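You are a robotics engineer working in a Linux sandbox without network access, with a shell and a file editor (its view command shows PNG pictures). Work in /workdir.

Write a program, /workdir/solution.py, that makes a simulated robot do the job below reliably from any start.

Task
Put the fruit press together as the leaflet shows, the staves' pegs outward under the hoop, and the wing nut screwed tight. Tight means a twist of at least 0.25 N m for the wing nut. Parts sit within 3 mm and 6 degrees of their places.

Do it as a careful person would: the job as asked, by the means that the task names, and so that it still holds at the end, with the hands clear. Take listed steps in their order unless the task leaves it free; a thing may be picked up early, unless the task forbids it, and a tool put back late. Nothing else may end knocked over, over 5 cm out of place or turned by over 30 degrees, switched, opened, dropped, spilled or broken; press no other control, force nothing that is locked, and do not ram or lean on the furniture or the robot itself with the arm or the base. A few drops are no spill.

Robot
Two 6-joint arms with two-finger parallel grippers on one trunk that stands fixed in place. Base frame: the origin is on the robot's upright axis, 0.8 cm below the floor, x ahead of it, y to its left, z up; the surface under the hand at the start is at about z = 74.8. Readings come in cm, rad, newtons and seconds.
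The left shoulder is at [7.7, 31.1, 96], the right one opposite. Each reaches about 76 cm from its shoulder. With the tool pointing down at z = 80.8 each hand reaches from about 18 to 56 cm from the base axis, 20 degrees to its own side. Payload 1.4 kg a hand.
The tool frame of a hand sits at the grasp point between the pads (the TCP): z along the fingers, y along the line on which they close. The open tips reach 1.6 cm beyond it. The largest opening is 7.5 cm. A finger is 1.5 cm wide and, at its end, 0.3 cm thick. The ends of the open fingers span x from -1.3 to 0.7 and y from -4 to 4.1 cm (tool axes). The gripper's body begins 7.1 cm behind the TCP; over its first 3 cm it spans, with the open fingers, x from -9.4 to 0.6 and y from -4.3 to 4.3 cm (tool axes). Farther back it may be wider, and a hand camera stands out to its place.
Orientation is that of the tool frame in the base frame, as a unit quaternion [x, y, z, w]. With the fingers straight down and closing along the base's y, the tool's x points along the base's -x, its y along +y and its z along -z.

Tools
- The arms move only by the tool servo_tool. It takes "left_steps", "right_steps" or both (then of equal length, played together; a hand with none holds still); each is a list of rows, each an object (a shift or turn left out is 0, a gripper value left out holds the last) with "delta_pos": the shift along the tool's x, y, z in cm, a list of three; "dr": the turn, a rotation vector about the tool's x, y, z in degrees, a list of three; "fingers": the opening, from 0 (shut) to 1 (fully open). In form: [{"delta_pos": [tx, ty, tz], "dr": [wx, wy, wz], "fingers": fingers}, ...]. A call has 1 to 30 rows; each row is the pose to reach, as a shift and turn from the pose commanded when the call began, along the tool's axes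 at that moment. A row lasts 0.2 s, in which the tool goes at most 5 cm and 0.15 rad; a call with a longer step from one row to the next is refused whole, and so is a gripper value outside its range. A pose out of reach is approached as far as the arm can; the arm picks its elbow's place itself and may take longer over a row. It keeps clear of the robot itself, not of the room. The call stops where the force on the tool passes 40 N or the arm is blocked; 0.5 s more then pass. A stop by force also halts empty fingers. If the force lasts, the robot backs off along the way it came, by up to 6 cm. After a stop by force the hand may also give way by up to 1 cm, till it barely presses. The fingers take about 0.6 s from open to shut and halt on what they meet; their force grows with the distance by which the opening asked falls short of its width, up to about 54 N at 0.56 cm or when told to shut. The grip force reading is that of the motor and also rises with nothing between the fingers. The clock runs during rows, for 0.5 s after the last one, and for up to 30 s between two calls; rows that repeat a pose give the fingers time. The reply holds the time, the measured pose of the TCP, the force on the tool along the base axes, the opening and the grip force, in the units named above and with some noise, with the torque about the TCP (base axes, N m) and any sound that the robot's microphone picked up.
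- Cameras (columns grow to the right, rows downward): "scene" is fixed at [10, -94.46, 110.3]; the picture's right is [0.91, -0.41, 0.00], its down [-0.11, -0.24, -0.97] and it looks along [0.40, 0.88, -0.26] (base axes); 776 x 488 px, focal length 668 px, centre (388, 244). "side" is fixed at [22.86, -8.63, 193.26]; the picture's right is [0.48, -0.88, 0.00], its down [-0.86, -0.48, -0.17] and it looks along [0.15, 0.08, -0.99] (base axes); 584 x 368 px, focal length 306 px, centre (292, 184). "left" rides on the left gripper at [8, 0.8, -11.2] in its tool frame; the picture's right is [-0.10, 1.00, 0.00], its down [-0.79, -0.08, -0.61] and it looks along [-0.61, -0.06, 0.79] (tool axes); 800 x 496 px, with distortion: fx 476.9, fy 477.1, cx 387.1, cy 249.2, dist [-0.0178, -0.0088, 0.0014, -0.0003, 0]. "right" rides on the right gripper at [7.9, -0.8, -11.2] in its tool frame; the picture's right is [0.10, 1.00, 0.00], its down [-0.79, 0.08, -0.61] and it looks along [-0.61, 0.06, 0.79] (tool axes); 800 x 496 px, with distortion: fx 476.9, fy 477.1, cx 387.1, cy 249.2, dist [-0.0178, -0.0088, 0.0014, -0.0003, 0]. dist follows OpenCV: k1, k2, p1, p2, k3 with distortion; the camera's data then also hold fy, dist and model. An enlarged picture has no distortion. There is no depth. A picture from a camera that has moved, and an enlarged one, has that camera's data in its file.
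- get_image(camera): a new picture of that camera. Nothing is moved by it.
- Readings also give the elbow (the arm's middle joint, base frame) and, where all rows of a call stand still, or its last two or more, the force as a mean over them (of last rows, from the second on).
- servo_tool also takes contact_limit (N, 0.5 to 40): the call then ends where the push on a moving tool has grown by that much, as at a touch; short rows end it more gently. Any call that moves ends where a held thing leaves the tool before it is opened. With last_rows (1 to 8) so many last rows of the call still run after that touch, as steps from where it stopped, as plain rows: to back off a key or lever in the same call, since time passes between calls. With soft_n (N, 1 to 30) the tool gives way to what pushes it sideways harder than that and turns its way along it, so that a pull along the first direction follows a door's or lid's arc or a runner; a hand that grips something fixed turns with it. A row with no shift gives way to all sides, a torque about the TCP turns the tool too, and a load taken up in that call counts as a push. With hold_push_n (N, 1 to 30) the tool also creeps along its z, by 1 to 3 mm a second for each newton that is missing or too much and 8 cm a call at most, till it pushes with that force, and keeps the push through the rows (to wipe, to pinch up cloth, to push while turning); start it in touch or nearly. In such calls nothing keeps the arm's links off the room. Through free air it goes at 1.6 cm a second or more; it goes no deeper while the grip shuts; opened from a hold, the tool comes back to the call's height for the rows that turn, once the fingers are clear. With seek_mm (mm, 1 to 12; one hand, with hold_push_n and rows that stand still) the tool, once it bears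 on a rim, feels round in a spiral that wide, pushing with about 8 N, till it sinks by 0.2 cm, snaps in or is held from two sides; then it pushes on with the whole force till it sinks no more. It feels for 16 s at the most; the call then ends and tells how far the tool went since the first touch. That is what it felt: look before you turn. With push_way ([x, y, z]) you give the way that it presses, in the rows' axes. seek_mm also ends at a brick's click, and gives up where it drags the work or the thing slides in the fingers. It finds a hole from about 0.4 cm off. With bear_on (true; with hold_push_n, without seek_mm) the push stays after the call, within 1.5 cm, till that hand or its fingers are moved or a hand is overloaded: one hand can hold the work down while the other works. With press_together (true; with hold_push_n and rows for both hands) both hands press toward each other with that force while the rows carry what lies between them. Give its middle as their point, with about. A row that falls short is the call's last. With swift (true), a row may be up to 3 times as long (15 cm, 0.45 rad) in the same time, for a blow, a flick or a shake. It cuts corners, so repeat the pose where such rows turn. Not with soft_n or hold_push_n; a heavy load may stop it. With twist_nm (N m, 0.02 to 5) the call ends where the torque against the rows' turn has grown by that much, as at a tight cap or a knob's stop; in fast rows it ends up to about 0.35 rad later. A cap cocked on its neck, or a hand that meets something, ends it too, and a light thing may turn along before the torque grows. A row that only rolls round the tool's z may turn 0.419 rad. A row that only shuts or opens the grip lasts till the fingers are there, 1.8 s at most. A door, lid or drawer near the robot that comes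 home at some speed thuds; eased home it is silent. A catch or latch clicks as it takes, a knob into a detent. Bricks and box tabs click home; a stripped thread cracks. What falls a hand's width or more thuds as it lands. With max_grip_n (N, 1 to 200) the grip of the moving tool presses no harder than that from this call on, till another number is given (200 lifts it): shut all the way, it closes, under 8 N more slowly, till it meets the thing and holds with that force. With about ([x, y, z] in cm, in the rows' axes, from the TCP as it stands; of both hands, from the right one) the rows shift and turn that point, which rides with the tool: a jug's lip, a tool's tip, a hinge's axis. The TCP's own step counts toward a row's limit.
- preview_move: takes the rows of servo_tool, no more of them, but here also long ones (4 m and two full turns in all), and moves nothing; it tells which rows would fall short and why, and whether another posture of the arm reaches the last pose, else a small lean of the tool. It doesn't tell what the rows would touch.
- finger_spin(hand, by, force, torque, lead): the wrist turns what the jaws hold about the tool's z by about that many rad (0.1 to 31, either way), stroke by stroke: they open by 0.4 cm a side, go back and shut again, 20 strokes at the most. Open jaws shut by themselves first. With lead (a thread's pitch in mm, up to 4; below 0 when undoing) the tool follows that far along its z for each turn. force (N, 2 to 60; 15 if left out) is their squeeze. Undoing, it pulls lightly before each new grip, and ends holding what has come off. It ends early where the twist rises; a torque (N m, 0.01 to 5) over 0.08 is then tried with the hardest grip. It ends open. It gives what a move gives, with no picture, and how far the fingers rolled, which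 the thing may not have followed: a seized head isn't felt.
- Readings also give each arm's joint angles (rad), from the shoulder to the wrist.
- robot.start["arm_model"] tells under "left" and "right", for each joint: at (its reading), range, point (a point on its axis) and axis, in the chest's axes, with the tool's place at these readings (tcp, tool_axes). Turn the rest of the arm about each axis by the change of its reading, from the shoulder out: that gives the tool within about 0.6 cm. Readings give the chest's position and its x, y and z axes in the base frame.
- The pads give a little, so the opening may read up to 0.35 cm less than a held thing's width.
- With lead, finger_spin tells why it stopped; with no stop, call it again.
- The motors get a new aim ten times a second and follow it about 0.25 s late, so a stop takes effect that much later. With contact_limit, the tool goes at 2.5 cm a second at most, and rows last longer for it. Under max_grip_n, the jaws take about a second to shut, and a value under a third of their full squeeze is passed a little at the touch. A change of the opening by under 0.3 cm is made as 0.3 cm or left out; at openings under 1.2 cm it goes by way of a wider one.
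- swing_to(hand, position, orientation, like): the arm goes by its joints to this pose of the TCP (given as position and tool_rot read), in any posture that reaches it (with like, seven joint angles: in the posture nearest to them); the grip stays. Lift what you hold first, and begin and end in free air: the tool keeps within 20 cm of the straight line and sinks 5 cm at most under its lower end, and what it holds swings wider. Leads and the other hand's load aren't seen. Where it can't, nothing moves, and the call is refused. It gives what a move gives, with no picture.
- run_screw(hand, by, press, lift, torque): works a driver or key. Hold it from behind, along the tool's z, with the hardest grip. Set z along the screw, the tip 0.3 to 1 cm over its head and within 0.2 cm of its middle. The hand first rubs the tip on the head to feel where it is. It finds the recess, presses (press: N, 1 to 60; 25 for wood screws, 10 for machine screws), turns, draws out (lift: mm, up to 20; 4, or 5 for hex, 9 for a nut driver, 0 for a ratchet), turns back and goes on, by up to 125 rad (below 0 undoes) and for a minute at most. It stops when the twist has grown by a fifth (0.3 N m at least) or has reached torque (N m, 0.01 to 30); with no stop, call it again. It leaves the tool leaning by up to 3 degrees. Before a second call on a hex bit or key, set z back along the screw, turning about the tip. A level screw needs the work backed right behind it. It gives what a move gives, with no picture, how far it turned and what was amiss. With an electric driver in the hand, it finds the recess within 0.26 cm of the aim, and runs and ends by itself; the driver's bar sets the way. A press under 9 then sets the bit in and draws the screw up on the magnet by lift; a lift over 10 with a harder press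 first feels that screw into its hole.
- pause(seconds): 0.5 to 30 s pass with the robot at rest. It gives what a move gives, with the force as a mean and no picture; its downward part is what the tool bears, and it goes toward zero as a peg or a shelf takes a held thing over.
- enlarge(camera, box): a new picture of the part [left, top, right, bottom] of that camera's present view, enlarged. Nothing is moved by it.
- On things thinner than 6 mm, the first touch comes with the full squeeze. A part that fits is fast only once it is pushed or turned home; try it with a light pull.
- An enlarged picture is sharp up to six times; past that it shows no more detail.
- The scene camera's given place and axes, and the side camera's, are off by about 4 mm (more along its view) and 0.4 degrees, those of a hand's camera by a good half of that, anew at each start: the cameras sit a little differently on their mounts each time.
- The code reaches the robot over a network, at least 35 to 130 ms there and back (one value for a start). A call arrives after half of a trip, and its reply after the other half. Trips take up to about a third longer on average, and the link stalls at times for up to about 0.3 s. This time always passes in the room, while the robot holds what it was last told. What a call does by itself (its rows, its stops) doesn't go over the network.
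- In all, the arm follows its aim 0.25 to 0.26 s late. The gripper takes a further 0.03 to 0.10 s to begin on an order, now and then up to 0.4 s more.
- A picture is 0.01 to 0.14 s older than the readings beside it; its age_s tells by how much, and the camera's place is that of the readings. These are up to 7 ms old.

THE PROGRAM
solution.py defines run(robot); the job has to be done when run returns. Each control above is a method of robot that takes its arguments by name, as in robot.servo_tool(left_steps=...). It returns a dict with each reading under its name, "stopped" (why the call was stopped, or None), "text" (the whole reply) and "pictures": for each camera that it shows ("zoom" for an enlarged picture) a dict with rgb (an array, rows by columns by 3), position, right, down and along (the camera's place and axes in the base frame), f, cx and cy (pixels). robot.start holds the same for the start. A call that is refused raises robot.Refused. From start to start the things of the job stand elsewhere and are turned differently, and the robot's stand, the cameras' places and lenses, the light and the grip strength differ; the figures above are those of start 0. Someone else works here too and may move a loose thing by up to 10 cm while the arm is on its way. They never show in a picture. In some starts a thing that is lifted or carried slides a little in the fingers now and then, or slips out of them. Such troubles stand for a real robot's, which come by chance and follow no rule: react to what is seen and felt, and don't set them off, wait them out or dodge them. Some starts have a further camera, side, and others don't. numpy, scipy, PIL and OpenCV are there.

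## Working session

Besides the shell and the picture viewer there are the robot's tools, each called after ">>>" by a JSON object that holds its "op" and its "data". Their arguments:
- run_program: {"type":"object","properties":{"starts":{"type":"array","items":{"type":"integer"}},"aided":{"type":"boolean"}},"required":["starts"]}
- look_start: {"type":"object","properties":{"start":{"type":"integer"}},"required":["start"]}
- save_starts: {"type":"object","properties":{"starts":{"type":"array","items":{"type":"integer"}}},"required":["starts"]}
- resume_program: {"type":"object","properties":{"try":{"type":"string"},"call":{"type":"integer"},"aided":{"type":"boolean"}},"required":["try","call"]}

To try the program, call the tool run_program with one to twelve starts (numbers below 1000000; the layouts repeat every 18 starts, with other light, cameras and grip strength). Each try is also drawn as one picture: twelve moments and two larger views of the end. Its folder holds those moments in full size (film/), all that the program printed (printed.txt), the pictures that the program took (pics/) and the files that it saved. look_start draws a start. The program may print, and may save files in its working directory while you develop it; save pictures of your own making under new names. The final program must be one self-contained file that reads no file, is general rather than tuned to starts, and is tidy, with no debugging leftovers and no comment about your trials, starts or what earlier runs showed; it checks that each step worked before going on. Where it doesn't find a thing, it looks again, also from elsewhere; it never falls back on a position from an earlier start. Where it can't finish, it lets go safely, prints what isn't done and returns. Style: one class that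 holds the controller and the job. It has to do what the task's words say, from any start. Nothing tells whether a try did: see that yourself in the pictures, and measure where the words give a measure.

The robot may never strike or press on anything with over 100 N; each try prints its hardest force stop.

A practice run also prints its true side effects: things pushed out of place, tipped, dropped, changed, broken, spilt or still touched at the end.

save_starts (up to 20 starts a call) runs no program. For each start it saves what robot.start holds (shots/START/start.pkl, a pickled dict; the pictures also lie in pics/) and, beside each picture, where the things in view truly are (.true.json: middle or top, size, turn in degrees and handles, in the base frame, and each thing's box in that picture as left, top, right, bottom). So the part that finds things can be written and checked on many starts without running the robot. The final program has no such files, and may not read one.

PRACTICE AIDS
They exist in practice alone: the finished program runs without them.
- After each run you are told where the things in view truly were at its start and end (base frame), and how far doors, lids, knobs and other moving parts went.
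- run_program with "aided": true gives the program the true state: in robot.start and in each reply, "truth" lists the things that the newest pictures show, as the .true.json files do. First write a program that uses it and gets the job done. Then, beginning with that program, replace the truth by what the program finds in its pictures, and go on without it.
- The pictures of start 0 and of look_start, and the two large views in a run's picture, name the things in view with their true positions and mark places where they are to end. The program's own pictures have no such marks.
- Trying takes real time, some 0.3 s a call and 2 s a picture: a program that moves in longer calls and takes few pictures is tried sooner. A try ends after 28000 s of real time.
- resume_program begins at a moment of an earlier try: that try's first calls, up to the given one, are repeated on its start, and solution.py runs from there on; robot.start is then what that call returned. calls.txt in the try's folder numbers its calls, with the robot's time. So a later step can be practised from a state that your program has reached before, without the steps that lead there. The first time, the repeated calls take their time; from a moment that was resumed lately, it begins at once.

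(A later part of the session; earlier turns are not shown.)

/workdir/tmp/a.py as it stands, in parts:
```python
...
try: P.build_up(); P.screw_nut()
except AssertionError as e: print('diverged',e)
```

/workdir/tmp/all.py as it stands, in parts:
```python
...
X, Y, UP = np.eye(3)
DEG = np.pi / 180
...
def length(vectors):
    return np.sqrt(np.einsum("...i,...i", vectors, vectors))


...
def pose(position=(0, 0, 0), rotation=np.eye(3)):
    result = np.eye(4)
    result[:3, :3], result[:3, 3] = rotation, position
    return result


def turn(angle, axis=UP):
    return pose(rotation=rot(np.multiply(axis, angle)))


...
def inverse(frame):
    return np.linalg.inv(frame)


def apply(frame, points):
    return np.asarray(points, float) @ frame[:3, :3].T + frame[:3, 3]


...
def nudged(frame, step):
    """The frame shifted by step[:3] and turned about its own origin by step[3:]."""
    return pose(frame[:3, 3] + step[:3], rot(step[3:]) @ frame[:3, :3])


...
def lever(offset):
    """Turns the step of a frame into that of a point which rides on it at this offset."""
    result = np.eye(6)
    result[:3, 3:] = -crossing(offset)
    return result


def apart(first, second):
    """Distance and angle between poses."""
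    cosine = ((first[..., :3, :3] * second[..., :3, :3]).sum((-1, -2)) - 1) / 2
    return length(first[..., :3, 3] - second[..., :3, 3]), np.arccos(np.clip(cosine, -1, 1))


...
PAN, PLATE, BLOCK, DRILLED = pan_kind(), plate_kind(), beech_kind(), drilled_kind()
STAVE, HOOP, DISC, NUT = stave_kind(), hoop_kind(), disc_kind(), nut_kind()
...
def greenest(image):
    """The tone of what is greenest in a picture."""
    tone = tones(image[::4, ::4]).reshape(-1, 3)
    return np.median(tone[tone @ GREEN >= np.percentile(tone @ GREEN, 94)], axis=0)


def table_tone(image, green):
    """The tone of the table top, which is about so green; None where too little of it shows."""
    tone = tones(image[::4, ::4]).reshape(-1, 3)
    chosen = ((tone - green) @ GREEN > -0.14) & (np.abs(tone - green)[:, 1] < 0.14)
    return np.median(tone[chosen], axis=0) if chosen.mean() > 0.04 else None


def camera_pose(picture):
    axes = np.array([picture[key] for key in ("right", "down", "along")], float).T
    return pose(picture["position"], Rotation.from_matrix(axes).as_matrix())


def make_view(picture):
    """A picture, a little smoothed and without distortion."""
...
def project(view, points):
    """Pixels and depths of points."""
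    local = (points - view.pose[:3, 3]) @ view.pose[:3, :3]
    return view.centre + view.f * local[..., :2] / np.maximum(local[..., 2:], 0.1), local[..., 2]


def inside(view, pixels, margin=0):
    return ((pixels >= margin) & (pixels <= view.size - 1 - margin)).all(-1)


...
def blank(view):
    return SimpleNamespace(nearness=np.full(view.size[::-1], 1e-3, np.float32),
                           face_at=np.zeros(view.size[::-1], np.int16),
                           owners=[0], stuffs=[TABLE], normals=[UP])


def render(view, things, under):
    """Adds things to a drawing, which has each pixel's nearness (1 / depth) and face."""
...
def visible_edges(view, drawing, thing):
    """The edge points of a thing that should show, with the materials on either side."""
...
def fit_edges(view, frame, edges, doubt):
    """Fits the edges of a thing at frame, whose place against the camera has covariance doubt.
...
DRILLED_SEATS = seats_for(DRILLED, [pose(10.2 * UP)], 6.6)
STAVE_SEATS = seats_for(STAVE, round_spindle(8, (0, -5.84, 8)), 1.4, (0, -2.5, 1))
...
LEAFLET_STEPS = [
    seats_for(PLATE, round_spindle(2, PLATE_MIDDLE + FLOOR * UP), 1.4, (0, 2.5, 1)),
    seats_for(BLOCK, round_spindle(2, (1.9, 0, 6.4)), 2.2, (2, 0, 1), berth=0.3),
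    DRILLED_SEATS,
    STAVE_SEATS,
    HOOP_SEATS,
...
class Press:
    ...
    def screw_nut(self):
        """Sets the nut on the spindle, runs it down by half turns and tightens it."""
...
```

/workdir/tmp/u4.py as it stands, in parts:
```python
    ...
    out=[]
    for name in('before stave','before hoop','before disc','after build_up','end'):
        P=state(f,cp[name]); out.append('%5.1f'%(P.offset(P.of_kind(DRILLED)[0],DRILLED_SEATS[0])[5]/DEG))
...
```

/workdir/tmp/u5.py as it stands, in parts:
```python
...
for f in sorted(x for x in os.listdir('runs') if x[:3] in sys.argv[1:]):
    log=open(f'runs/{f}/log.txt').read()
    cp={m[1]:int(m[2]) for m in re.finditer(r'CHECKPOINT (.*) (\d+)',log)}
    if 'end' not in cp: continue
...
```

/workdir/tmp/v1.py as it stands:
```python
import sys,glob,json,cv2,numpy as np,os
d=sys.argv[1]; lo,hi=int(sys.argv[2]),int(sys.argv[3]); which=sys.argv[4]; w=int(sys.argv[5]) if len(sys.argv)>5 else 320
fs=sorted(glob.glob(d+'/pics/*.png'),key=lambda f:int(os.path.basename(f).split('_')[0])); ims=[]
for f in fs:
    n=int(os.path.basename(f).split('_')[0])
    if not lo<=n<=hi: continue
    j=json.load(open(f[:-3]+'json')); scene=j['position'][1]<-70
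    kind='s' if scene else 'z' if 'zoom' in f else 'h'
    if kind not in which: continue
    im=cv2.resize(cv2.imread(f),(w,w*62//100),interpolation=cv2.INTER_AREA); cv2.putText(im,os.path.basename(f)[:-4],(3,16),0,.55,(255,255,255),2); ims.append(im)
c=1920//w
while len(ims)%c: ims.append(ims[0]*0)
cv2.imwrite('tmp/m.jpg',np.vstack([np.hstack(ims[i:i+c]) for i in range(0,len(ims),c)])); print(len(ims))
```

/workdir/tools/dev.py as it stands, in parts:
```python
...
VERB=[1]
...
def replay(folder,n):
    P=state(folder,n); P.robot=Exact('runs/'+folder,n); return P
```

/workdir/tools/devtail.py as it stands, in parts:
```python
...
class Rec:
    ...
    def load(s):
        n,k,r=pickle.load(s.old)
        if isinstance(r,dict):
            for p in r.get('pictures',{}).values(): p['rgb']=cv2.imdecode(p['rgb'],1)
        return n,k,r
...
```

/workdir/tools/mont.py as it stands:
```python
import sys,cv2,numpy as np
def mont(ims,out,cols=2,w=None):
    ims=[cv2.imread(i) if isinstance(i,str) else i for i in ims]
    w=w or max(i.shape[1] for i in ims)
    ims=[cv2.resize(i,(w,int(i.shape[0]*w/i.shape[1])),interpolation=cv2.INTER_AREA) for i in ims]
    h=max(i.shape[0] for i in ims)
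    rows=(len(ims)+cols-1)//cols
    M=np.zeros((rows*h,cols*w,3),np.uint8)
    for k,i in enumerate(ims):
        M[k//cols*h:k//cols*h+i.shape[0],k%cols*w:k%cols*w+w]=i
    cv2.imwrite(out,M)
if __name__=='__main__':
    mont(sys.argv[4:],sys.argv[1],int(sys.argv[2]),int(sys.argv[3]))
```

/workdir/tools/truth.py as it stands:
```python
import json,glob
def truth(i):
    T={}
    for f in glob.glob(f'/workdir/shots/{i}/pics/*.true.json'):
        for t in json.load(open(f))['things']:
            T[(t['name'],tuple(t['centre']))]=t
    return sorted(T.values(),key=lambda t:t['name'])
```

```bash
cd /workdir; cat > tmp/u6.py <<'EOF'
from dev import *
d='runs/077_start338/pics/'; yaw=101*DEG
pan0=pose(np.array([38.2,3.7,80.5-7.5]))@turn(yaw)@pose((0,1.3,0))
T=lambda k,p:SimpleNamespace(kind=k,pose=p)
fs=sorted(glob.glob(d+'*.png'),key=lambda f:int(os.path.basename(f).split('_')[0]))
for f in fs:
    n=int(os.path.basename(f).split('_')[0])
    if not 320<=n<=1050: continue
    j=json.load(open(f[:-3]+'json'))
    if j['position'][1]<-70: continue
    j['rgb']=cv2.imread(f)[...,::-1]; v=make_view(j); v.pose=camera_pose(j); g=greenest(v.image); v.table=table_tone(v.image,g)
    if v.table is None: v.table=g
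    pan=pan0; staves=[]
    def scene(): return [T(PAN,pan)]+[T(s.kind,pan@s.local) for s in LEAFLET_STEPS[1]+LEAFLET_STEPS[0]+(DRILLED_SEATS if not 636<n<670 else [])+staves]
    if not inside(v,project(v,pan[:3,3]+6*UP)[0]): continue
    L=lever(pan[:3,3]-v.pose[:3,3]); W=L@np.diag([.8]*3+[.045]*3)**2@L.T
    ok=True
    for sc in(1,.6,.3,.15,.08,.05):
        S=scene(); D=render(v,S,blank(v)); E=[(t,visible_edges(v,D,t)) for t in S]
        e=SimpleNamespace(points=np.concatenate([apply(inverse(pan)@t.pose,x.points) for t,x in E if sc>.1 or t.kind in(PAN,)]),share=1,**{k:np.concatenate([getattr(x,k) for t,x in E if sc>.1 or t.kind is PAN]) for k in('across','stuffs','own')}) if sc>.1 else E[0][1]
        if len(e.points)<40: ok=False;break
        ft=fit_edges(v,pan,e,W*sc**2); pan=nudged(pan,ft.step)
        if sc in(.3,.15):
            st=[]
            for s in STAVE_SEATS:
                t=T(STAVE,pan@s.local); x=visible_edges(v,render(v,[t]+[o for o in scene() if apart(o.pose,t.pose)[0]>.1],blank(v)),t)
                if len(x.points)>20 and fit_edges(v,t.pose,x,np.diag([.08]*3+[.01]*3)**2).support>.55: st.append(s)
            staves=st
    if not ok or ft.support<.5: continue
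    S=scene(); D=render(v,S,blank(v)); out=[]
    for t in S[1:3]+[t for t in S if t.kind is DRILLED]:
        x=visible_edges(v,D,t)
        if len(x.points)<25: out.append(' '*27); continue
        b=fit_edges(v,t.pose,x,np.diag([.3,.3,.02,.003,.003,.05])**2); s=pan[:3,:3].T@b.step[:3]*10
        out.append('%4.1f %4.1f %4.1f (%.2f/%.2f) |'%(s[0],s[1],b.step[5]/DEG,b.support,b.weight))
    print('%-10s %.2f %d'%(os.path.basename(f)[:-4],ft.support,len(staves)),*out)
EOF
./py tmp/u6.py 2>&1 | tail -90
```

```text
355_left   0.54 0 -0.4 -0.7 -0.6 (0.43/0.51) | -0.6  0.9 -0.3 (0.28/0.18) |  1.1  0.5  0.1 (0.37/0.15) |
362_left   0.56 0 -1.0 -0.6  0.8 (0.38/0.51) | -0.4  1.6  0.4 (0.77/0.18) | -0.6 -0.7  0.1 (0.26/0.24) |
365_left   0.75 0 -1.2 -0.6 -0.1 (0.73/0.36) | -1.5  1.1 -0.4 (0.86/0.45) |  0.3 -0.0  0.3 (0.86/0.26) |
367_left   0.79 1 -1.1 -0.5 -0.0 (0.75/0.32) | -1.4  1.3 -0.3 (0.73/0.52) |  0.4  0.1  0.1 (0.82/0.26) |
368_zoom   0.82 1 -0.9 -0.4  1.3 (0.84/0.20) | -1.1  1.2  0.5 (0.76/0.52) |  0.4  0.2  0.7 (0.80/0.27) |
380_left   0.80 1 -1.0 -0.4 -0.1 (0.76/0.35) | -1.3  1.3 -0.4 (0.78/0.34) |  0.6  0.1  0.2 (0.84/0.26) |
381_zoom   0.85 1 -0.9 -0.4  1.5 (0.83/0.20) | -1.2  1.2  0.1 (0.84/0.52) |  0.4  0.2  0.6 (0.81/0.27) |
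391_left   0.76 1                             -1.4  0.1 -0.6 (0.91/0.15) |  0.6  0.2  0.5 (0.83/0.33) |
393_left   0.66 1 -0.7 -0.4  0.8 (0.80/0.18) | -1.2  1.4 -0.1 (0.88/0.37) |  0.7  0.2 -0.0 (0.87/0.35) |
394_zoom   0.75 1 -0.7 -0.4  1.3 (0.85/0.19) | -0.3  0.9  1.9 (0.48/0.52) |  0.7  0.3  0.2 (0.52/0.28) |
405_left   0.61 1                                                          0.7  0.2  0.3 (0.87/0.35) |
406_zoom   0.82 2 -0.7 -0.5  1.5 (0.84/0.20) | -0.5  1.2  1.4 (0.90/0.29) |  0.4  0.2  0.6 (0.80/0.26) |
415_left   0.59 2 -0.5 -0.9 -0.2 (0.62/0.38) | -0.8  1.0 -0.7 (0.60/0.21) |  0.8 -0.1  0.5 (0.76/0.27) |
419_zoom   0.82 2 -0.9 -0.4  1.3 (0.83/0.20) | -0.4  1.2  1.9 (0.87/0.29) |  0.3  0.3  0.5 (0.80/0.26) |
424_left   0.59 1 -0.5 -0.9  0.2 (0.66/0.54) | -0.5  0.8 -0.5 (0.68/0.21) |  1.1 -0.2  0.3 (0.76/0.26) |
425_zoom   0.82 2 -0.9 -0.4  1.3 (0.85/0.20) | -0.4  1.1  1.9 (0.87/0.29) |  0.4  0.2  0.5 (0.80/0.26) |
436_zoom   0.82 3 -0.7 -0.5  1.5 (0.82/0.20) | -0.5  1.2  1.7 (0.89/0.29) |  0.3  0.2  0.6 (0.80/0.25) |
449_left   0.71 3                             -1.1  1.3 -0.4 (0.89/0.24) |  1.1  0.0  0.5 (0.84/0.31) |
451_left   0.53 2                             -0.9  0.9  0.6 (0.72/0.25) |  1.1  0.2  1.2 (0.82/0.34) |
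452_zoom   0.74 2 -1.7 -0.3 -2.1 (0.73/0.19) |  2.7  6.9 -2.9 (0.32/0.29) |  0.2 -0.0  1.2 (0.27/0.26) |
459_left   0.69 3 -0.2 -0.4  0.8 (0.75/0.19) | -0.5  1.1  0.7 (0.72/0.24) |  1.0 -0.0  0.7 (0.84/0.36) |
460_zoom   0.73 2 -2.2 -0.2 -2.5 (0.66/0.20) | -0.6 -1.0 -0.6 (0.14/0.29) |  0.2  0.1  1.5 (0.24/0.25) |
473_left   0.71 4                             -0.7  1.0  0.6 (0.76/0.25) |  1.0 -0.1  0.8 (0.84/0.31) |
474_zoom   0.77 4 -1.4 -0.4 -1.0 (0.85/0.15) |                              0.4  0.2  0.4 (0.55/0.22) |
483_left   0.64 5 -0.3 -0.6  0.1 (0.63/0.55) | -0.6  1.1 -0.4 (0.69/0.35) |  1.3 -0.1  0.2 (0.85/0.28) |
485_left   0.61 3 -0.5 -0.4  0.1 (0.72/0.57) | -0.5  3.8 -0.0 (0.61/0.28) |  1.0 -0.1  0.2 (0.87/0.23) |
486_zoom   0.79 4 -1.6 -0.4 -1.3 (0.87/0.15) |                              0.4  0.3  0.3 (0.79/0.22) |
497_left   0.59 3 -0.4 -0.4 -0.0 (0.79/0.44) | -0.7  1.4 -0.1 (0.68/0.33) |  1.2  0.1  0.2 (0.87/0.25) |
498_zoom   0.79 5 -1.5 -0.3 -1.2 (0.88/0.15) |                              0.4  0.2  0.4 (0.82/0.22) |
501_left   0.57 1 -0.6 -0.6 -0.6 (0.42/0.55) |  0.3  1.2 -0.2 (0.31/0.17) | -1.0  1.8 -1.0 (0.38/0.14) |
510_zoom   0.59 5 -1.6 -8.0 -0.0 (0.63/0.15) |                              0.6 -0.1  0.1 (0.71/0.22) |
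518_zoom   0.56 4 -2.5 -7.4  0.2 (0.59/0.16) |                              0.4 -0.1  0.1 (0.63/0.21) |
530_zoom   0.72 6                                                          0.6  0.1  0.1 (0.75/0.22) |
534_right  0.71 4 -2.0 -0.2 -2.0 (0.65/0.12) |                              0.6  0.3  0.2 (0.82/0.32) |
540_right  0.54 4 -1.5 -0.1 -0.9 (0.63/0.11) |                              0.6  0.3  0.4 (0.83/0.32) |
552_left   0.74 5 -0.6 -1.0  0.0 (0.76/0.17) | -0.6  0.9 -0.5 (0.66/0.22) |  1.1 -0.2  0.3 (0.74/0.26) |
566_left   0.74 3 -0.5 -0.6 -0.2 (0.74/0.47) | -0.8  1.0 -0.0 (0.65/0.38) |  1.1  0.0  0.3 (0.85/0.23) |
571_left   0.58 3 -0.5 -0.6 -0.0 (0.69/0.69) | -0.9  1.1 -0.5 (0.62/0.37) |  1.1  0.0  0.4 (0.86/0.23) |
584_right  0.82 3 -0.8 -0.5  0.4 (0.58/0.29) | -1.5  1.0 -0.9 (0.58/0.26) |  0.6  0.2  0.2 (0.72/0.23) |
589_right  0.68 2 -1.0 -0.3  0.2 (0.59/0.24) | -1.9  1.4 -1.9 (0.49/0.25) |  0.5  0.2  0.2 (0.78/0.26) |
602_right  0.78 1 -1.0 -1.1 -0.2 (0.58/0.36) | -1.3  0.9 -0.7 (0.73/0.32) |  0.4 -0.3 -0.2 (0.78/0.29) |
606_right  0.68 0 -1.1 -1.0  0.2 (0.72/0.36) | -1.4  1.0 -0.6 (0.68/0.32) |  0.4 -0.3 -0.1 (0.75/0.27) |
618_left   0.83 1 -1.0 -0.4 -0.1 (0.71/0.37) | -1.4  1.3 -0.4 (0.74/0.33) |  0.7  0.2  0.1 (0.81/0.30) |
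622_left   0.78 1 -1.1 -0.4 -0.0 (0.79/0.36) | -1.5  1.3 -0.3 (0.79/0.37) |  0.4  0.2  0.2 (0.86/0.26) |
633_left   0.75 0 -0.7 -0.8 -0.2 (0.73/0.39) | -1.0  0.9 -0.4 (0.72/0.37) |  1.2 -0.0  0.2 (0.82/0.27) |
648_left   0.83 0 -0.1 -0.0 -0.2 (0.87/0.73) | -0.7  1.5 -0.7 (0.80/0.49) |
650_left   0.73 0 -0.3 -0.8 -0.1 (0.77/0.82) | -0.8  1.1 -0.3 (0.72/0.46) |
652_left   0.69 0 -0.3 -0.6  0.3 (0.74/0.75) | -1.0  0.8 -0.1 (0.84/0.43) |
668_zoom   0.83 0 -1.0 -0.3 -0.2 (0.86/0.39) | -1.2  1.0 -0.2 (0.91/0.66) |
678_zoom   0.83 0 -0.3 -0.4  1.7 (0.82/0.20) | -1.2  0.9  0.0 (0.84/0.52) | -0.7  0.9  0.3 (0.76/0.27) |
687_left   0.76 0 -0.8 -0.4 -0.3 (0.69/0.35) | -1.1  1.2 -0.6 (0.74/0.51) | -0.4  1.0 -0.3 (0.85/0.26) |
689_left   0.77 1 -0.8 -0.4 -0.3 (0.73/0.33) | -1.0  1.4 -0.5 (0.77/0.57) | -0.5  1.0 -0.5 (0.81/0.26) |
690_zoom   0.80 1 -0.4 -0.3  1.9 (0.82/0.20) | -1.1  1.2  0.2 (0.77/0.52) | -0.7  1.0  0.4 (0.80/0.27) |
702_left   0.78 1 -0.7 -0.3 -0.0 (0.71/0.36) | -1.0  1.4 -0.4 (0.75/0.37) | -0.5  1.0 -0.3 (0.82/0.25) |
703_zoom   0.80 1 -0.4 -0.3  1.8 (0.83/0.20) | -1.1  1.4 -1.0 (0.79/0.52) | -0.7  1.0  0.4 (0.80/0.27) |
712_left   0.60 1 -0.4 -5.0 -0.0 (0.52/0.45) | -0.7  1.0 -0.6 (0.67/0.21) | -0.1  0.5 -0.6 (0.72/0.26) |
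715_zoom   0.77 1 -0.6 -0.2  1.6 (0.83/0.20) | -1.1  1.2  0.2 (0.77/0.52) | -0.8  1.0  0.4 (0.81/0.27) |
723_zoom   0.77 1 -0.6 -0.3  1.6 (0.80/0.20) | -1.1  1.4 -0.9 (0.78/0.52) | -0.8  1.0  0.4 (0.78/0.27) |
734_left   0.63 2 -0.7 -0.5  0.3 (0.62/0.39) | -0.4  0.9 -0.3 (0.57/0.22) | -0.6  1.0 -0.2 (0.74/0.26) |
735_zoom   0.78 2 -0.5 -0.3  1.7 (0.81/0.20) | -1.1  1.4 -1.0 (0.80/0.52) | -0.8  1.0  0.4 (0.84/0.27) |
748_right  0.64 2                                                         -0.2  0.5 -0.3 (0.78/0.26) |
750_right  0.60 3 -0.1 -1.1 -0.4 (0.77/0.14) |                              0.0  0.0 -0.4 (0.79/0.35) |
751_zoom   0.74 2 -0.5 -0.3 -0.8 (0.73/0.41) | -1.3  1.2 -1.3 (0.81/0.15) | -0.7  1.4  0.2 (0.50/0.24) |
762_right  0.75 3                                                         -0.9  0.5 -0.5 (0.77/0.32) |
763_zoom   0.74 2 -0.4 -0.3 -0.7 (0.75/0.41) | -1.4  1.0 -1.5 (0.83/0.15) | -0.0  1.4  0.1 (0.68/0.24) |
774_left   0.62 3 -0.2 -0.4  0.2 (0.70/0.35) | -0.6  1.2 -0.1 (0.62/0.35) |  0.1  1.2 -0.2 (0.87/0.26) |
776_left   0.55 2 -1.4 -0.3  0.6 (0.75/0.26) | -1.3  1.2  0.4 (0.63/0.32) | -1.9  0.8 -0.4 (0.80/0.25) |
777_zoom   0.76 3 -0.6 -0.3  1.6 (0.88/0.20) | -1.1  1.4 -0.9 (0.79/0.52) | -0.7  1.0  0.4 (0.86/0.28) |
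786_left   0.73 3 -0.7 -0.3 -0.7 (0.69/0.24) | -0.7  1.3 -0.6 (0.65/0.32) | -0.1  1.2 -0.3 (0.82/0.25) |
787_zoom   0.77 4 -0.5 -0.3  1.7 (0.87/0.20) | -1.1  1.1  0.4 (0.78/0.52) | -0.7  0.9  0.4 (0.90/0.27) |
797_right  0.68 3 -0.1 -0.9  0.9 (0.87/0.23) |                             -0.6  0.1 -0.5 (0.88/0.25) |
800_zoom   0.74 5                                                         -0.3  0.8 -0.1 (0.64/0.22) |
811_right  0.55 4 -0.3 -1.2  0.4 (0.82/0.25) |                             -0.4 -0.1 -0.3 (0.87/0.30) |
812_zoom   0.74 5                                                         -0.1  1.2 -0.2 (0.76/0.23) |
822_right  0.65 5  0.3 -0.7  1.5 (0.82/0.22) | -0.5  0.9  0.3 (0.83/0.24) | -0.1  0.3 -0.1 (0.88/0.29) |
825_zoom   0.74 5                                                          0.1  1.2 -0.4 (0.88/0.23) |
835_right  0.51 5 -0.0 -0.9  1.0 (0.85/0.13) | -1.0  0.7 -1.0 (0.85/0.17) | -0.2  0.1 -0.2 (0.85/0.34) |
836_zoom   0.75 6                                                         -0.1  1.1 -0.6 (0.90/0.23) |
849_left   0.63 4 -0.5 -0.8  0.5 (0.79/0.15) | -1.0  1.0 -0.2 (0.87/0.26) | -0.7  0.3 -0.3 (0.85/0.37) |
851_left   0.60 6 -0.6 -0.1 -0.3 (0.75/0.32) | -0.5  1.5  0.4 (0.71/0.25) | -0.6  1.4 -0.1 (0.84/0.37) |
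852_zoom   0.60 2 -1.5  0.1 -0.8 (0.65/0.20) | -1.0 -0.3 -0.5 (0.16/0.29) | -0.3  1.7 -1.9 (0.19/0.25) |
864_left   0.64 5 -0.2  0.3 -0.0 (0.71/0.28) | -0.4  1.4  0.7 (0.72/0.25) | -0.2  1.7 -0.1 (0.68/0.36) |
865_zoom   0.63 5 -1.0 -0.2 -0.4 (0.91/0.15) |                             -0.8  0.9 -0.0 (0.55/0.22) |
880_zoom   0.51 5 -2.0 -7.6  0.3 (0.66/0.15) |                             -0.6  0.9 -0.1 (0.85/0.22) |
887_zoom   0.51 5 -3.3 -7.0  0.8 (0.70/0.15) |                             -0.7  0.9 -0.1 (0.84/0.22) |
898_zoom   0.66 7                                                         -0.6  1.0 -0.2 (0.82/0.22) |
910_zoom   0.51 3 -4.1 -6.5  1.1 (0.49/0.15) |                             -0.6  1.0 -0.1 (0.71/0.22) |
990_zoom   0.68 7                                                          0.1  1.1 -0.3 (0.86/0.22) |
1017_zoom  0.64 6                                                          3.5  1.3 -0.1 (0.33/0.23) |
1028_zoom  0.66 6                                                          3.4  1.4 -0.1 (0.36/0.22) |
```

```bash
cd /workdir; sed -i 's/320<=n<=1050/895<=n<=1300/; s/ft.support<.5: continue/ft.support<.42: continue/' tmp/u6.py; ./py tmp/u6.py 2>&1 | tail -50; tail -62 runs/077_start338/calls.txt | awk '{printf "%s@%s%s ",$1,$2,substr($4,1,1)}'; python3 tmp/v1.py runs/077_start338 1160 1300 zh 480
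```

```text
898_zoom   0.66 7                                                         -0.6  1.0 -0.2 (0.82/0.22) |
910_zoom   0.51 3 -4.1 -6.5  1.1 (0.49/0.15) |                             -0.6  1.0 -0.1 (0.71/0.22) |
921_zoom   0.48 4                              2.1  0.2  0.4 (0.12/0.24) | -0.7  1.1 -0.2 (0.68/0.24) |
927_zoom   0.47 4                              1.5  3.4  1.5 (0.15/0.24) | -0.7  1.1 -0.1 (0.63/0.24) |
933_zoom   0.47 4                              2.1  1.5  0.2 (0.14/0.24) | -0.6  1.2 -0.4 (0.62/0.24) |
939_zoom   0.49 4                              4.4  0.4 -0.2 (0.13/0.24) | -0.7  1.1 -0.3 (0.62/0.24) |
966_zoom   0.46 3                              3.4  1.8  0.3 (0.15/0.24) | -0.7  1.1 -0.2 (0.66/0.24) |
972_zoom   0.47 3                              3.5  0.5 -0.6 (0.17/0.24) | -0.6  1.0 -0.2 (0.70/0.24) |
990_zoom   0.68 7                                                          0.1  1.1 -0.3 (0.86/0.22) |
1017_zoom  0.64 6                                                          3.5  1.3 -0.1 (0.33/0.23) |
1028_zoom  0.66 6                                                          3.4  1.4 -0.1 (0.36/0.22) |
1059_zoom  0.49 3                              7.7 -2.4  2.2 (0.18/0.24) | -0.8  0.9 -0.1 (0.48/0.24) |
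1073_zoom  0.49 3                              6.5 -0.8  0.2 (0.19/0.24) | -0.7  1.0 -0.1 (0.46/0.24) |
1089_zoom  0.49 3                              5.1 -0.1  0.2 (0.19/0.24) | -0.7  0.9 -0.1 (0.47/0.24) |
1103_zoom  0.45 2                              6.7  7.4  0.3 (0.21/0.52) | -0.7  0.9 -0.1 (0.44/0.28) |
1119_zoom  0.49 3                              6.7 -1.4  0.8 (0.20/0.24) | -0.7  0.9 -0.1 (0.49/0.24) |
1134_zoom  0.49 3                              7.6 -2.3  2.3 (0.21/0.24) | -0.7  1.1 -0.3 (0.48/0.24) |
1147_zoom  0.48 3                              0.7  3.3  1.5 (0.18/0.24) | -0.7  0.8 -0.1 (0.49/0.24) |
1162_zoom  0.49 3                              7.8 -2.8  1.8 (0.19/0.24) | -0.7  1.0 -0.2 (0.49/0.24) |
1176_zoom  0.48 2                              7.0 -1.8  1.0 (0.20/0.24) | -0.7  1.0 -0.2 (0.44/0.24) |
1192_zoom  0.46 2                              4.4  8.4 -1.8 (0.23/0.52) | -0.6  0.8 -0.1 (0.46/0.27) |
1207_zoom  0.50 3                              7.4 -1.3  0.9 (0.19/0.24) |  0.2  1.0 -4.1 (0.49/0.24) |
1103@1749.7s 1104@1749.8g 1105@1752.6s 1106@1754.0s 1107@1758.6s 1108@1760.6s 1109@1761.9s 1110@1763.5s 1111@1765.7s 1112@1765.8g 1113@1765.9e 1114@1766.1e 1115@1771.0s 1116@1773.2s 1117@1773.4g 1118@1776.1s 1119@1777.7s 1120@1779.3s 1121@1783.9s 1122@1788.6s 1123@1793.2s 1124@1795.8s 1125@1797.0s 1126@1798.4s 1127@1800.7s 1128@1800.8g 1129@1800.9e 1130@1801.0e 1131@1806.0s 1132@1808.2s 1133@1808.3g 1134@1810.8s 1135@1812.3s 1136@1817.7s 1137@1822.3s 1138@1826.9s 1139@1829.5s 1140@1830.8s 1141@1832.2s 1142@1834.4s 1143@1834.5g 1144@1834.6e 1145@1834.7e 1146@1840.4s 1147@1842.6s 1148@1842.7g 1149@1845.3s 1150@1846.7s 1151@1851.5s 1152@1852.7s 1153@1853.9s 1154@1855.2s 1155@1856.4s 1156@1857.6s 1157@1859.0s 1158@1860.4s 1159@1862.6s 1160@1862.7g 1161@1862.9e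 1162@1863.0e 1163@1864.1s 1164@1867.1s 16
```

View /workdir/tmp/m.jpg

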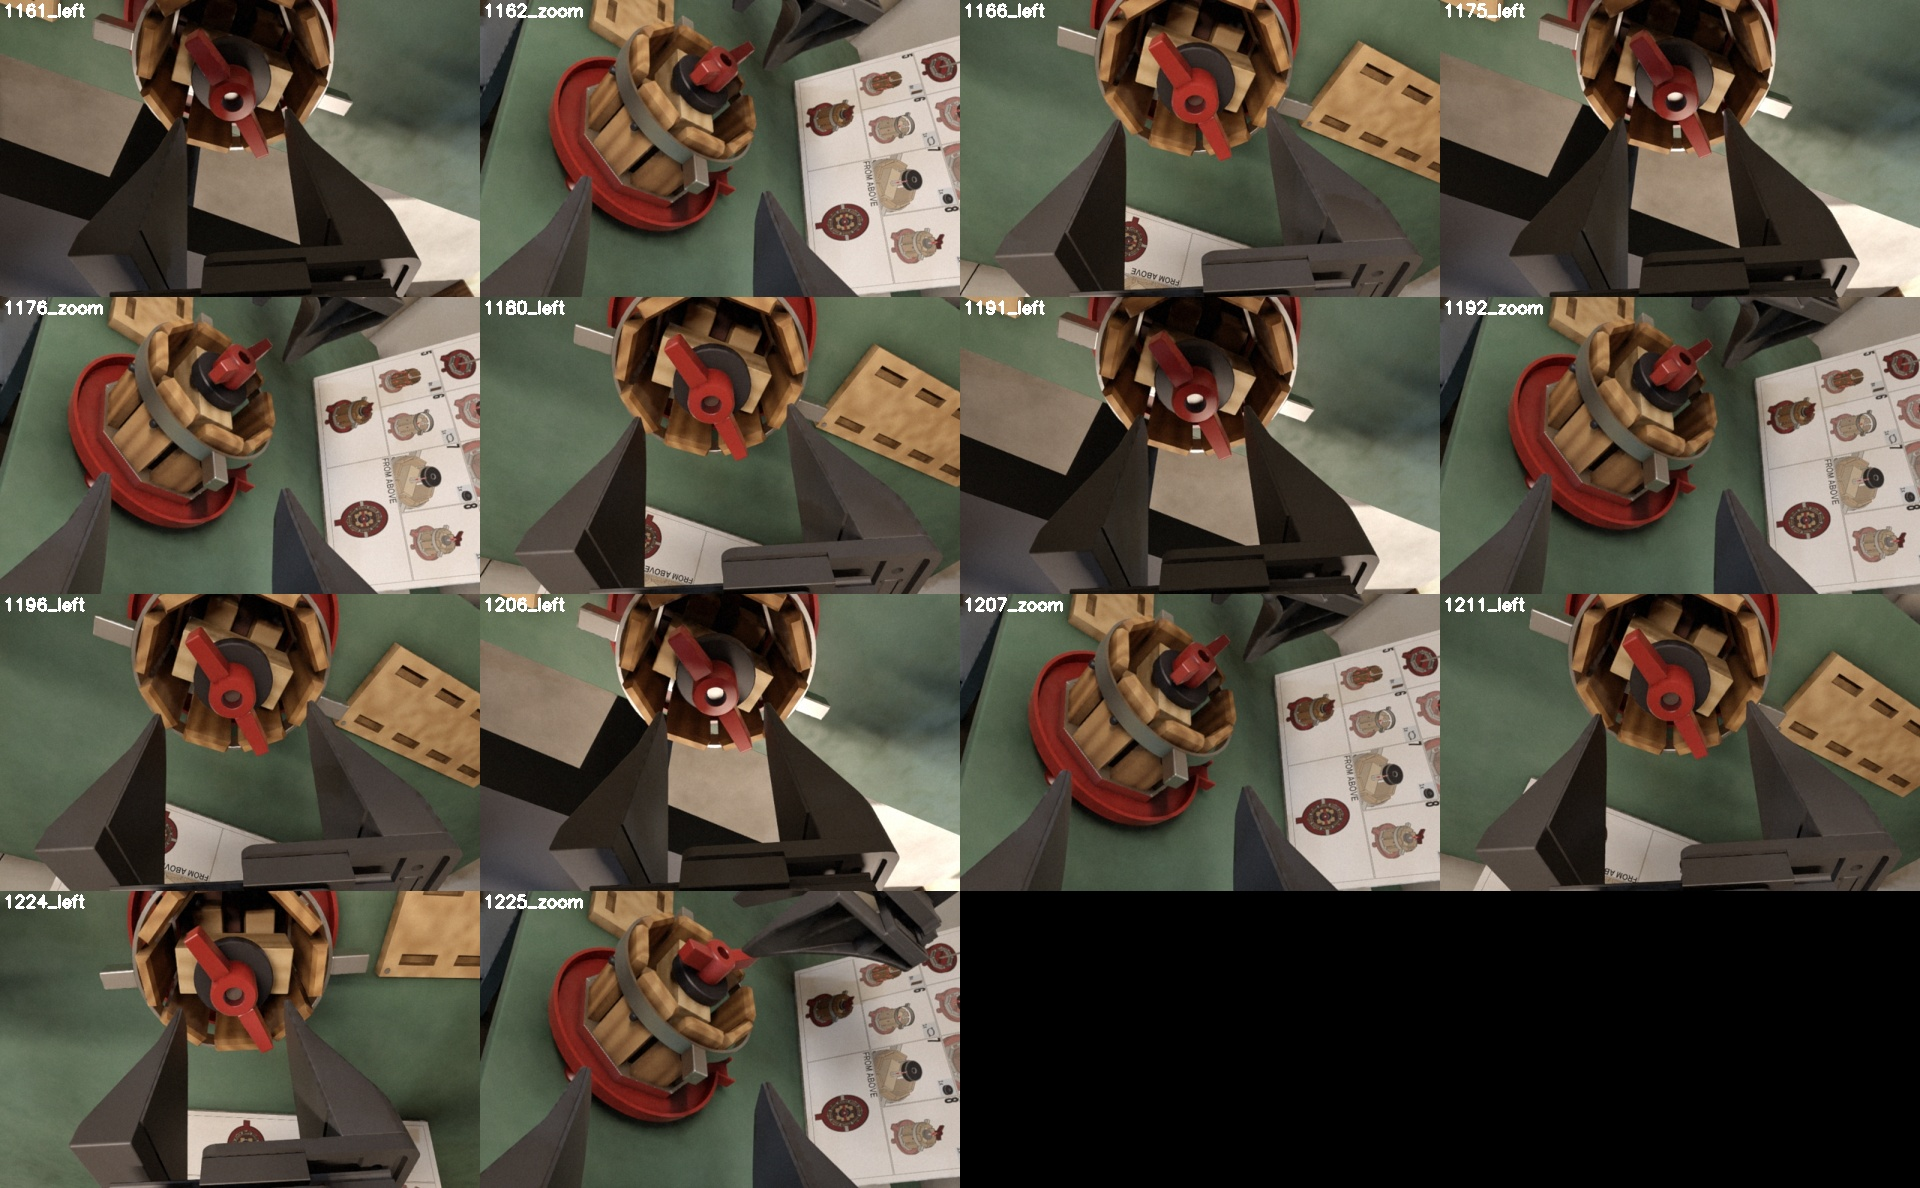

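```bash
cd /workdir; python3 - <<'EOF'
import cv2,numpy as np
d='runs/077_start338/pics/'
ims=[cv2.resize((255*(cv2.imread(d+f'{n}_left.png')[0:290,200:570]/255.)**.6).astype(np.uint8),None,fx=1.7,fy=1.7,interpolation=cv2.INTER_CUBIC) for n in (1180,1196,1211,1191,1206,1224)]
cv2.imwrite('tmp/m.jpg',np.vstack([np.hstack(ims[:3]),np.hstack(ims[3:])]))
EOF
for s in 067_start308 067_start306 072_start326; do grep -E "stroke|tighten|\] nut" runs/$s/log.txt | tail -11 | cut -c1-170; echo; done
```

```text
[1443|898|407]   stroke 3.14 [   0.03    0.09   15.06    0.77    0.8  -128.  ] J6 1.63 [7.1, 3.6, 1.6] [-0.27, 0.34, 0.09] 2.66
[1448|904|410] nut [  -0.02    0.     14.8    -0.59    0.42 -127.43] False
[1478|913|411]   stroke 3.14 [ 0.03  0.08 14.95  0.83 -0.65 51.95] J6 1.61 [6.9, 2.6, 1.5] [-0.28, 0.25, 0.09] 2.66
[1482|919|414] nut [-0.01  0.01 14.71  0.43  0.43 52.16] False
[1503|926|415]   stroke 3.14 [  0.1    0.04  14.84   0.15  -0.49 -19.43] J6 -0.16 [1.4, 0.2, 0.8] [0.06, 0.19, -0.04] 2.66
[1505|927|415]   tighten -0.155 0.016 [2.1, 0.8, -0.1] [0.08, 0.15, 0.06] 2.66
[1506|928|415]   tighten -0.155 0.034 [1.2, 0.8, 1.3] [0.14, 0.13, 0.18] 2.66
[1507|929|415]   tighten -0.153 0.051 [2.1, 0.0, 2.3] [0.13, 0.26, 0.34] 2.66
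[1508|930|415]   tighten -0.151 0.067 [2.2, 0.2, -0.2] [0.12, 0.18, 0.47] 2.66
[1509|931|415]   tighten -0.15 0.084 [-1.7, -2.4, 0.3] [0.09, 0.17, 0.63] 2.66
[1514|937|418] nut [ -0.    -0.01  14.68  -0.34  -0.02 -19.94] True

[1467|868|402]   stroke 3.14 [  0.11   0.03  15.    -1.14  -0.12 172.95] J6 1.14 [6.1, 0.7, 2.2] [0.18, -0.33, 0.07] 2.66
[1473|874|405] nut [  0.     0.01  14.86   0.04  -1.11 173.24] False
[1501|883|406]   stroke 3.14 [ 0.16 -0.03 14.89 -0.26 -0.89 -5.4 ] J6 1.13 [8.2, 1.8, 1.3] [-0.05, 0.27, 0.07] 2.66
[1506|889|409] nut [ 0.01  0.01 14.78  0.61  0.03 -5.11] False
[1536|898|410]   stroke 3.14 [   0.04   -0.02   14.82    1.91   -0.52 -174.46] J6 0.97 [-1.3, 0.1, -1.5] [-0.26, 0.21, -0.08] 2.66
[1537|899|410]   tighten 0.969 0.018 [-2.1, -0.5, -1.8] [0.01, 0.04, 0.09] 2.66
[1538|900|410]   tighten 0.971 0.036 [0.1, -0.3, -1.2] [-0.01, 0.09, 0.15] 2.66
[1539|901|410]   tighten 0.972 0.053 [1.3, 0.8, -0.9] [-0.08, 0.09, 0.41] 2.66
[1541|902|410]   tighten 0.974 0.07 [1.3, -0.2, -0.1] [0.04, 0.05, 0.51] 2.66
[1542|903|410]   tighten 0.976 0.088 [4.4, 1.0, 2.6] [-0.19, 0.24, 0.7] 2.66
[1547|909|413] nut [   0.      0.     14.7    -0.25    1.08 -173.92] True

[1432|909|398]   stroke 3.14 [-0.09  0.01 15.05  0.4  -0.63 45.85] J6 1.73 [7.5, 3.5, 0.7] [-0.37, 0.25, 0.11] 2.65
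[1437|915|401] nut [-0.   -0.   14.81  0.64  0.42 46.17] False
[1470|926|402]   stroke 3.14 [  -0.11   -0.     14.88    0.92    0.78 -132.07] J6 1.71 [4.1, 2.6, 0.3] [-0.03, -0.22, 0.12] 2.65
[1475|932|405] nut [   0.      0.     14.72   -0.48    0.72 -131.91] False
[1497|941|406]   stroke 3.14 [  0.06   0.02  14.67  -0.5    0.   158.17] J6 -0.13 [1.9, -0.4, 2.8] [0.13, 0.03, -0.1] 2.65
[1498|942|406]   tighten -0.125 0.017 [2.6, 1.3, 1.1] [0.07, 0.05, 0.05] 2.65
[1499|943|406]   tighten -0.123 0.033 [1.8, 1.2, 0.9] [0.08, 0.08, 0.11] 2.65
[1500|944|406]   tighten -0.122 0.05 [0.3, 0.1, 1.2] [0.13, 0.04, 0.3] 2.65
[1502|945|406]   tighten -0.12 0.067 [-0.2, -1.4, -0.4] [0.19, 0.15, 0.47] 2.65
[1503|946|406]   tighten -0.118 0.082 [2.5, -0.3, 1.9] [0.28, 0.28, 0.62] 2.65
[1508|952|409] nut [  0.03  -0.    14.69   0.05   0.06 158.14] True
```

View /workdir/tmp/m.jpg

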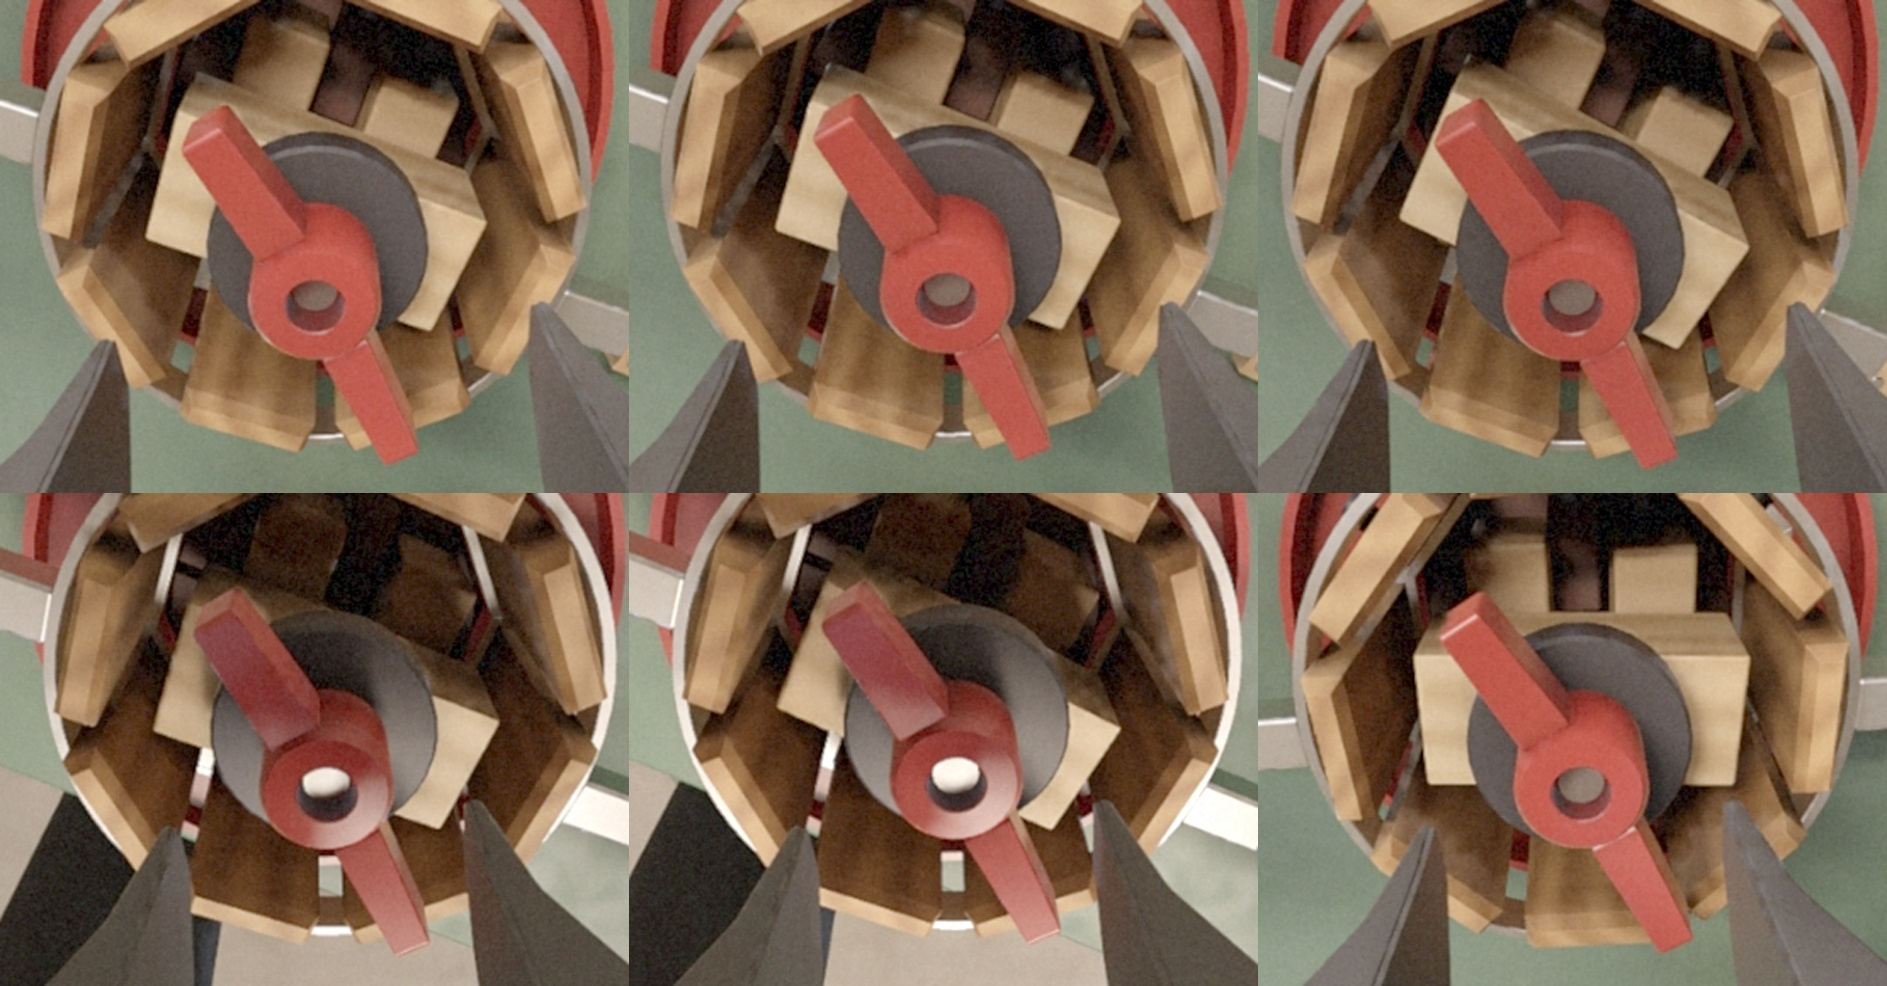

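```bash
cd /workdir; sed -n '/^def gripper_shape/,/^def /p' src/e_arm.py | head -40; sed -n '/def relax/,/def /p' src/g_motion.py; cat > tmp/u7.py <<'EOF'
from dev import *
import re
for f in sys.argv[1:]:
    log=open(f'runs/{f}/log.txt').read()
    cp={m[1]:int(m[2]) for m in re.finditer(r'CHECKPOINT (.*) (\d+)',log)}
    P=replay(f,cp['after build_up']); VERB[0]=-1; rd=P.read; rows=[[]]
    def read(r):
        rd(r); h=min(apply(inverse(P.pan.pose)@a.pose,a.kind.shape.corners)[:,2].min()+100*(length((a.pose-P.pan.pose)[:2,3])>3) for a in P.arms)-13.15
        if h<2.5: rows[-1].append(h)
    def note(*a,level=1):
        if a[0]=='nut': rows.append([])
    P.read=read; P.note=note
    try: P.screw_nut()
    except AssertionError as e: print('diverged',e)
    print(f)
    for r in rows[-5:]:
        if r: print('   ',np.round(r,2))
EOF
(./py tmp/u7.py 072_start326 072_start325 072_start324 072_start311 > tmp/o1.txt 2>&1 &  ./py tmp/u7.py 072_start321 072_start322 072_start323 072_start318 > tmp/o2.txt 2>&1; wait); cat tmp/o1.txt tmp/o2.txt
```

```text
def gripper_shape(gap, side):
    inner = gap / 2 + 0.06
    solids = [loft([[(back, k * inner, z), (FINGER_FRONT, k * inner, z),
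                     (FINGER_FRONT, k * (inner + thick), z), (back, k * (inner + thick), z)]
                    for z, back, thick in FINGER], BLACK) for k in (-1, 1)]
    solids += [box((-9.4, 0.1), both(4.3), (-9, -7.6), BLACK),
               box((-0.6, FINGER_FRONT), (-side * (inner + 2), side * (3.39 - inner)),
                   (-7.1, -6.35), BLACK)]
    return make_shape(solids, 0.12)


def finger_balls():
    def relax(self, arm):
        """Takes the strain off an arm, so that it doesn't spring when it lets go."""
        self.play(arm, paced(arm.chain, np.array([arm.command, arm.joints]), 0.5, 0))
        self.loosen(arm.play, arm.play.local)

    def foot(self, arm):
072_start326
    [0.63 0.63 0.79 0.76 0.67 0.65]
    [0.67 0.67 0.73 0.86 0.8  0.81 0.71 0.7 ]
    [0.57 0.52 0.5  0.5  0.52 0.61 0.55 0.54 0.49 0.47]
    [0.49 0.55 0.5  0.51 0.42 0.46 0.46 0.46 0.46 0.48 0.49 0.49 0.48]
072_start325
    [0.82 0.8  0.85 0.87 0.81 0.8 ]
    [0.45 0.91 0.52 0.52 0.62 0.59 0.52 0.51]
    [0.75 0.78 0.36 0.48 0.48 0.4  0.37 0.43 0.45 0.36 0.36]
    [0.65 0.66 0.7  0.72 0.73 0.71 0.72 0.71 0.71 0.72 0.72]
072_start324
    [0.83 0.83 0.88 0.87 0.81 0.8 ]
    [0.71 0.63 0.67 0.66 0.59 0.59]
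    [0.58 0.53 0.54 0.57 0.54 0.55 0.46 0.46]
    [0.52 0.52 0.61 0.59 0.59 0.59 0.59 0.59 0.59 0.59 0.58]
072_start311
    [0.73 0.71 0.72 0.69 0.63 0.61]
    [0.62 0.51 0.52 0.48 0.4  0.39]
    [0.72 0.73 0.64 0.76 0.7  0.7  0.64 0.64]
    [0.47 0.48 0.45 0.47 0.48 0.47 0.46 0.45 0.46 0.45 0.46 0.47]
072_start321
    [0.87 0.81 1.04 0.99 0.87 0.87]
    [0.87 0.83 1.07 1.01 0.89 0.88]
    [0.64 0.61 0.71 0.88 0.81 0.79 0.68 0.66]
    [0.61 0.55 0.66 0.78 0.69 0.68 0.69 0.69 0.7  0.7  0.68 0.68]
072_start322
    [0.86 0.82 0.81 0.79 0.75 0.74]
    [0.84 0.83 0.85 0.82 0.78 0.77]
    [0.72 0.7  0.69 0.62 0.67 0.65 0.61 0.61]
    [0.49 0.48 0.47 0.41 0.46 0.38 0.38 0.38 0.38 0.38 0.38 0.38 0.38]
072_start323
    [0.92 0.91 0.93 0.9  0.88 0.86]
    [0.73 0.73 0.79 0.75 0.73 0.72]
    [0.53 0.54 0.55 0.53 0.51 0.5  0.48 0.48]
    [0.52 0.47 0.52 0.5  0.51 0.45 0.45 0.45 0.45 0.45 0.44 0.44 0.44]
072_start318
    [0.77 0.72 0.87 0.83 0.72 0.69]
    [0.71 0.69 0.86 0.8  0.7  0.68]
    [0.56 0.49 0.55 0.67 0.63 0.63 0.53 0.52]
    [0.44 0.39 0.44 0.47 0.47 0.47 0.48 0.47 0.48 0.49 0.46 0.49 0.48 0.5  0.49 0.49 0.49 0.5  0.49 0.49 0.47 0.47]
```

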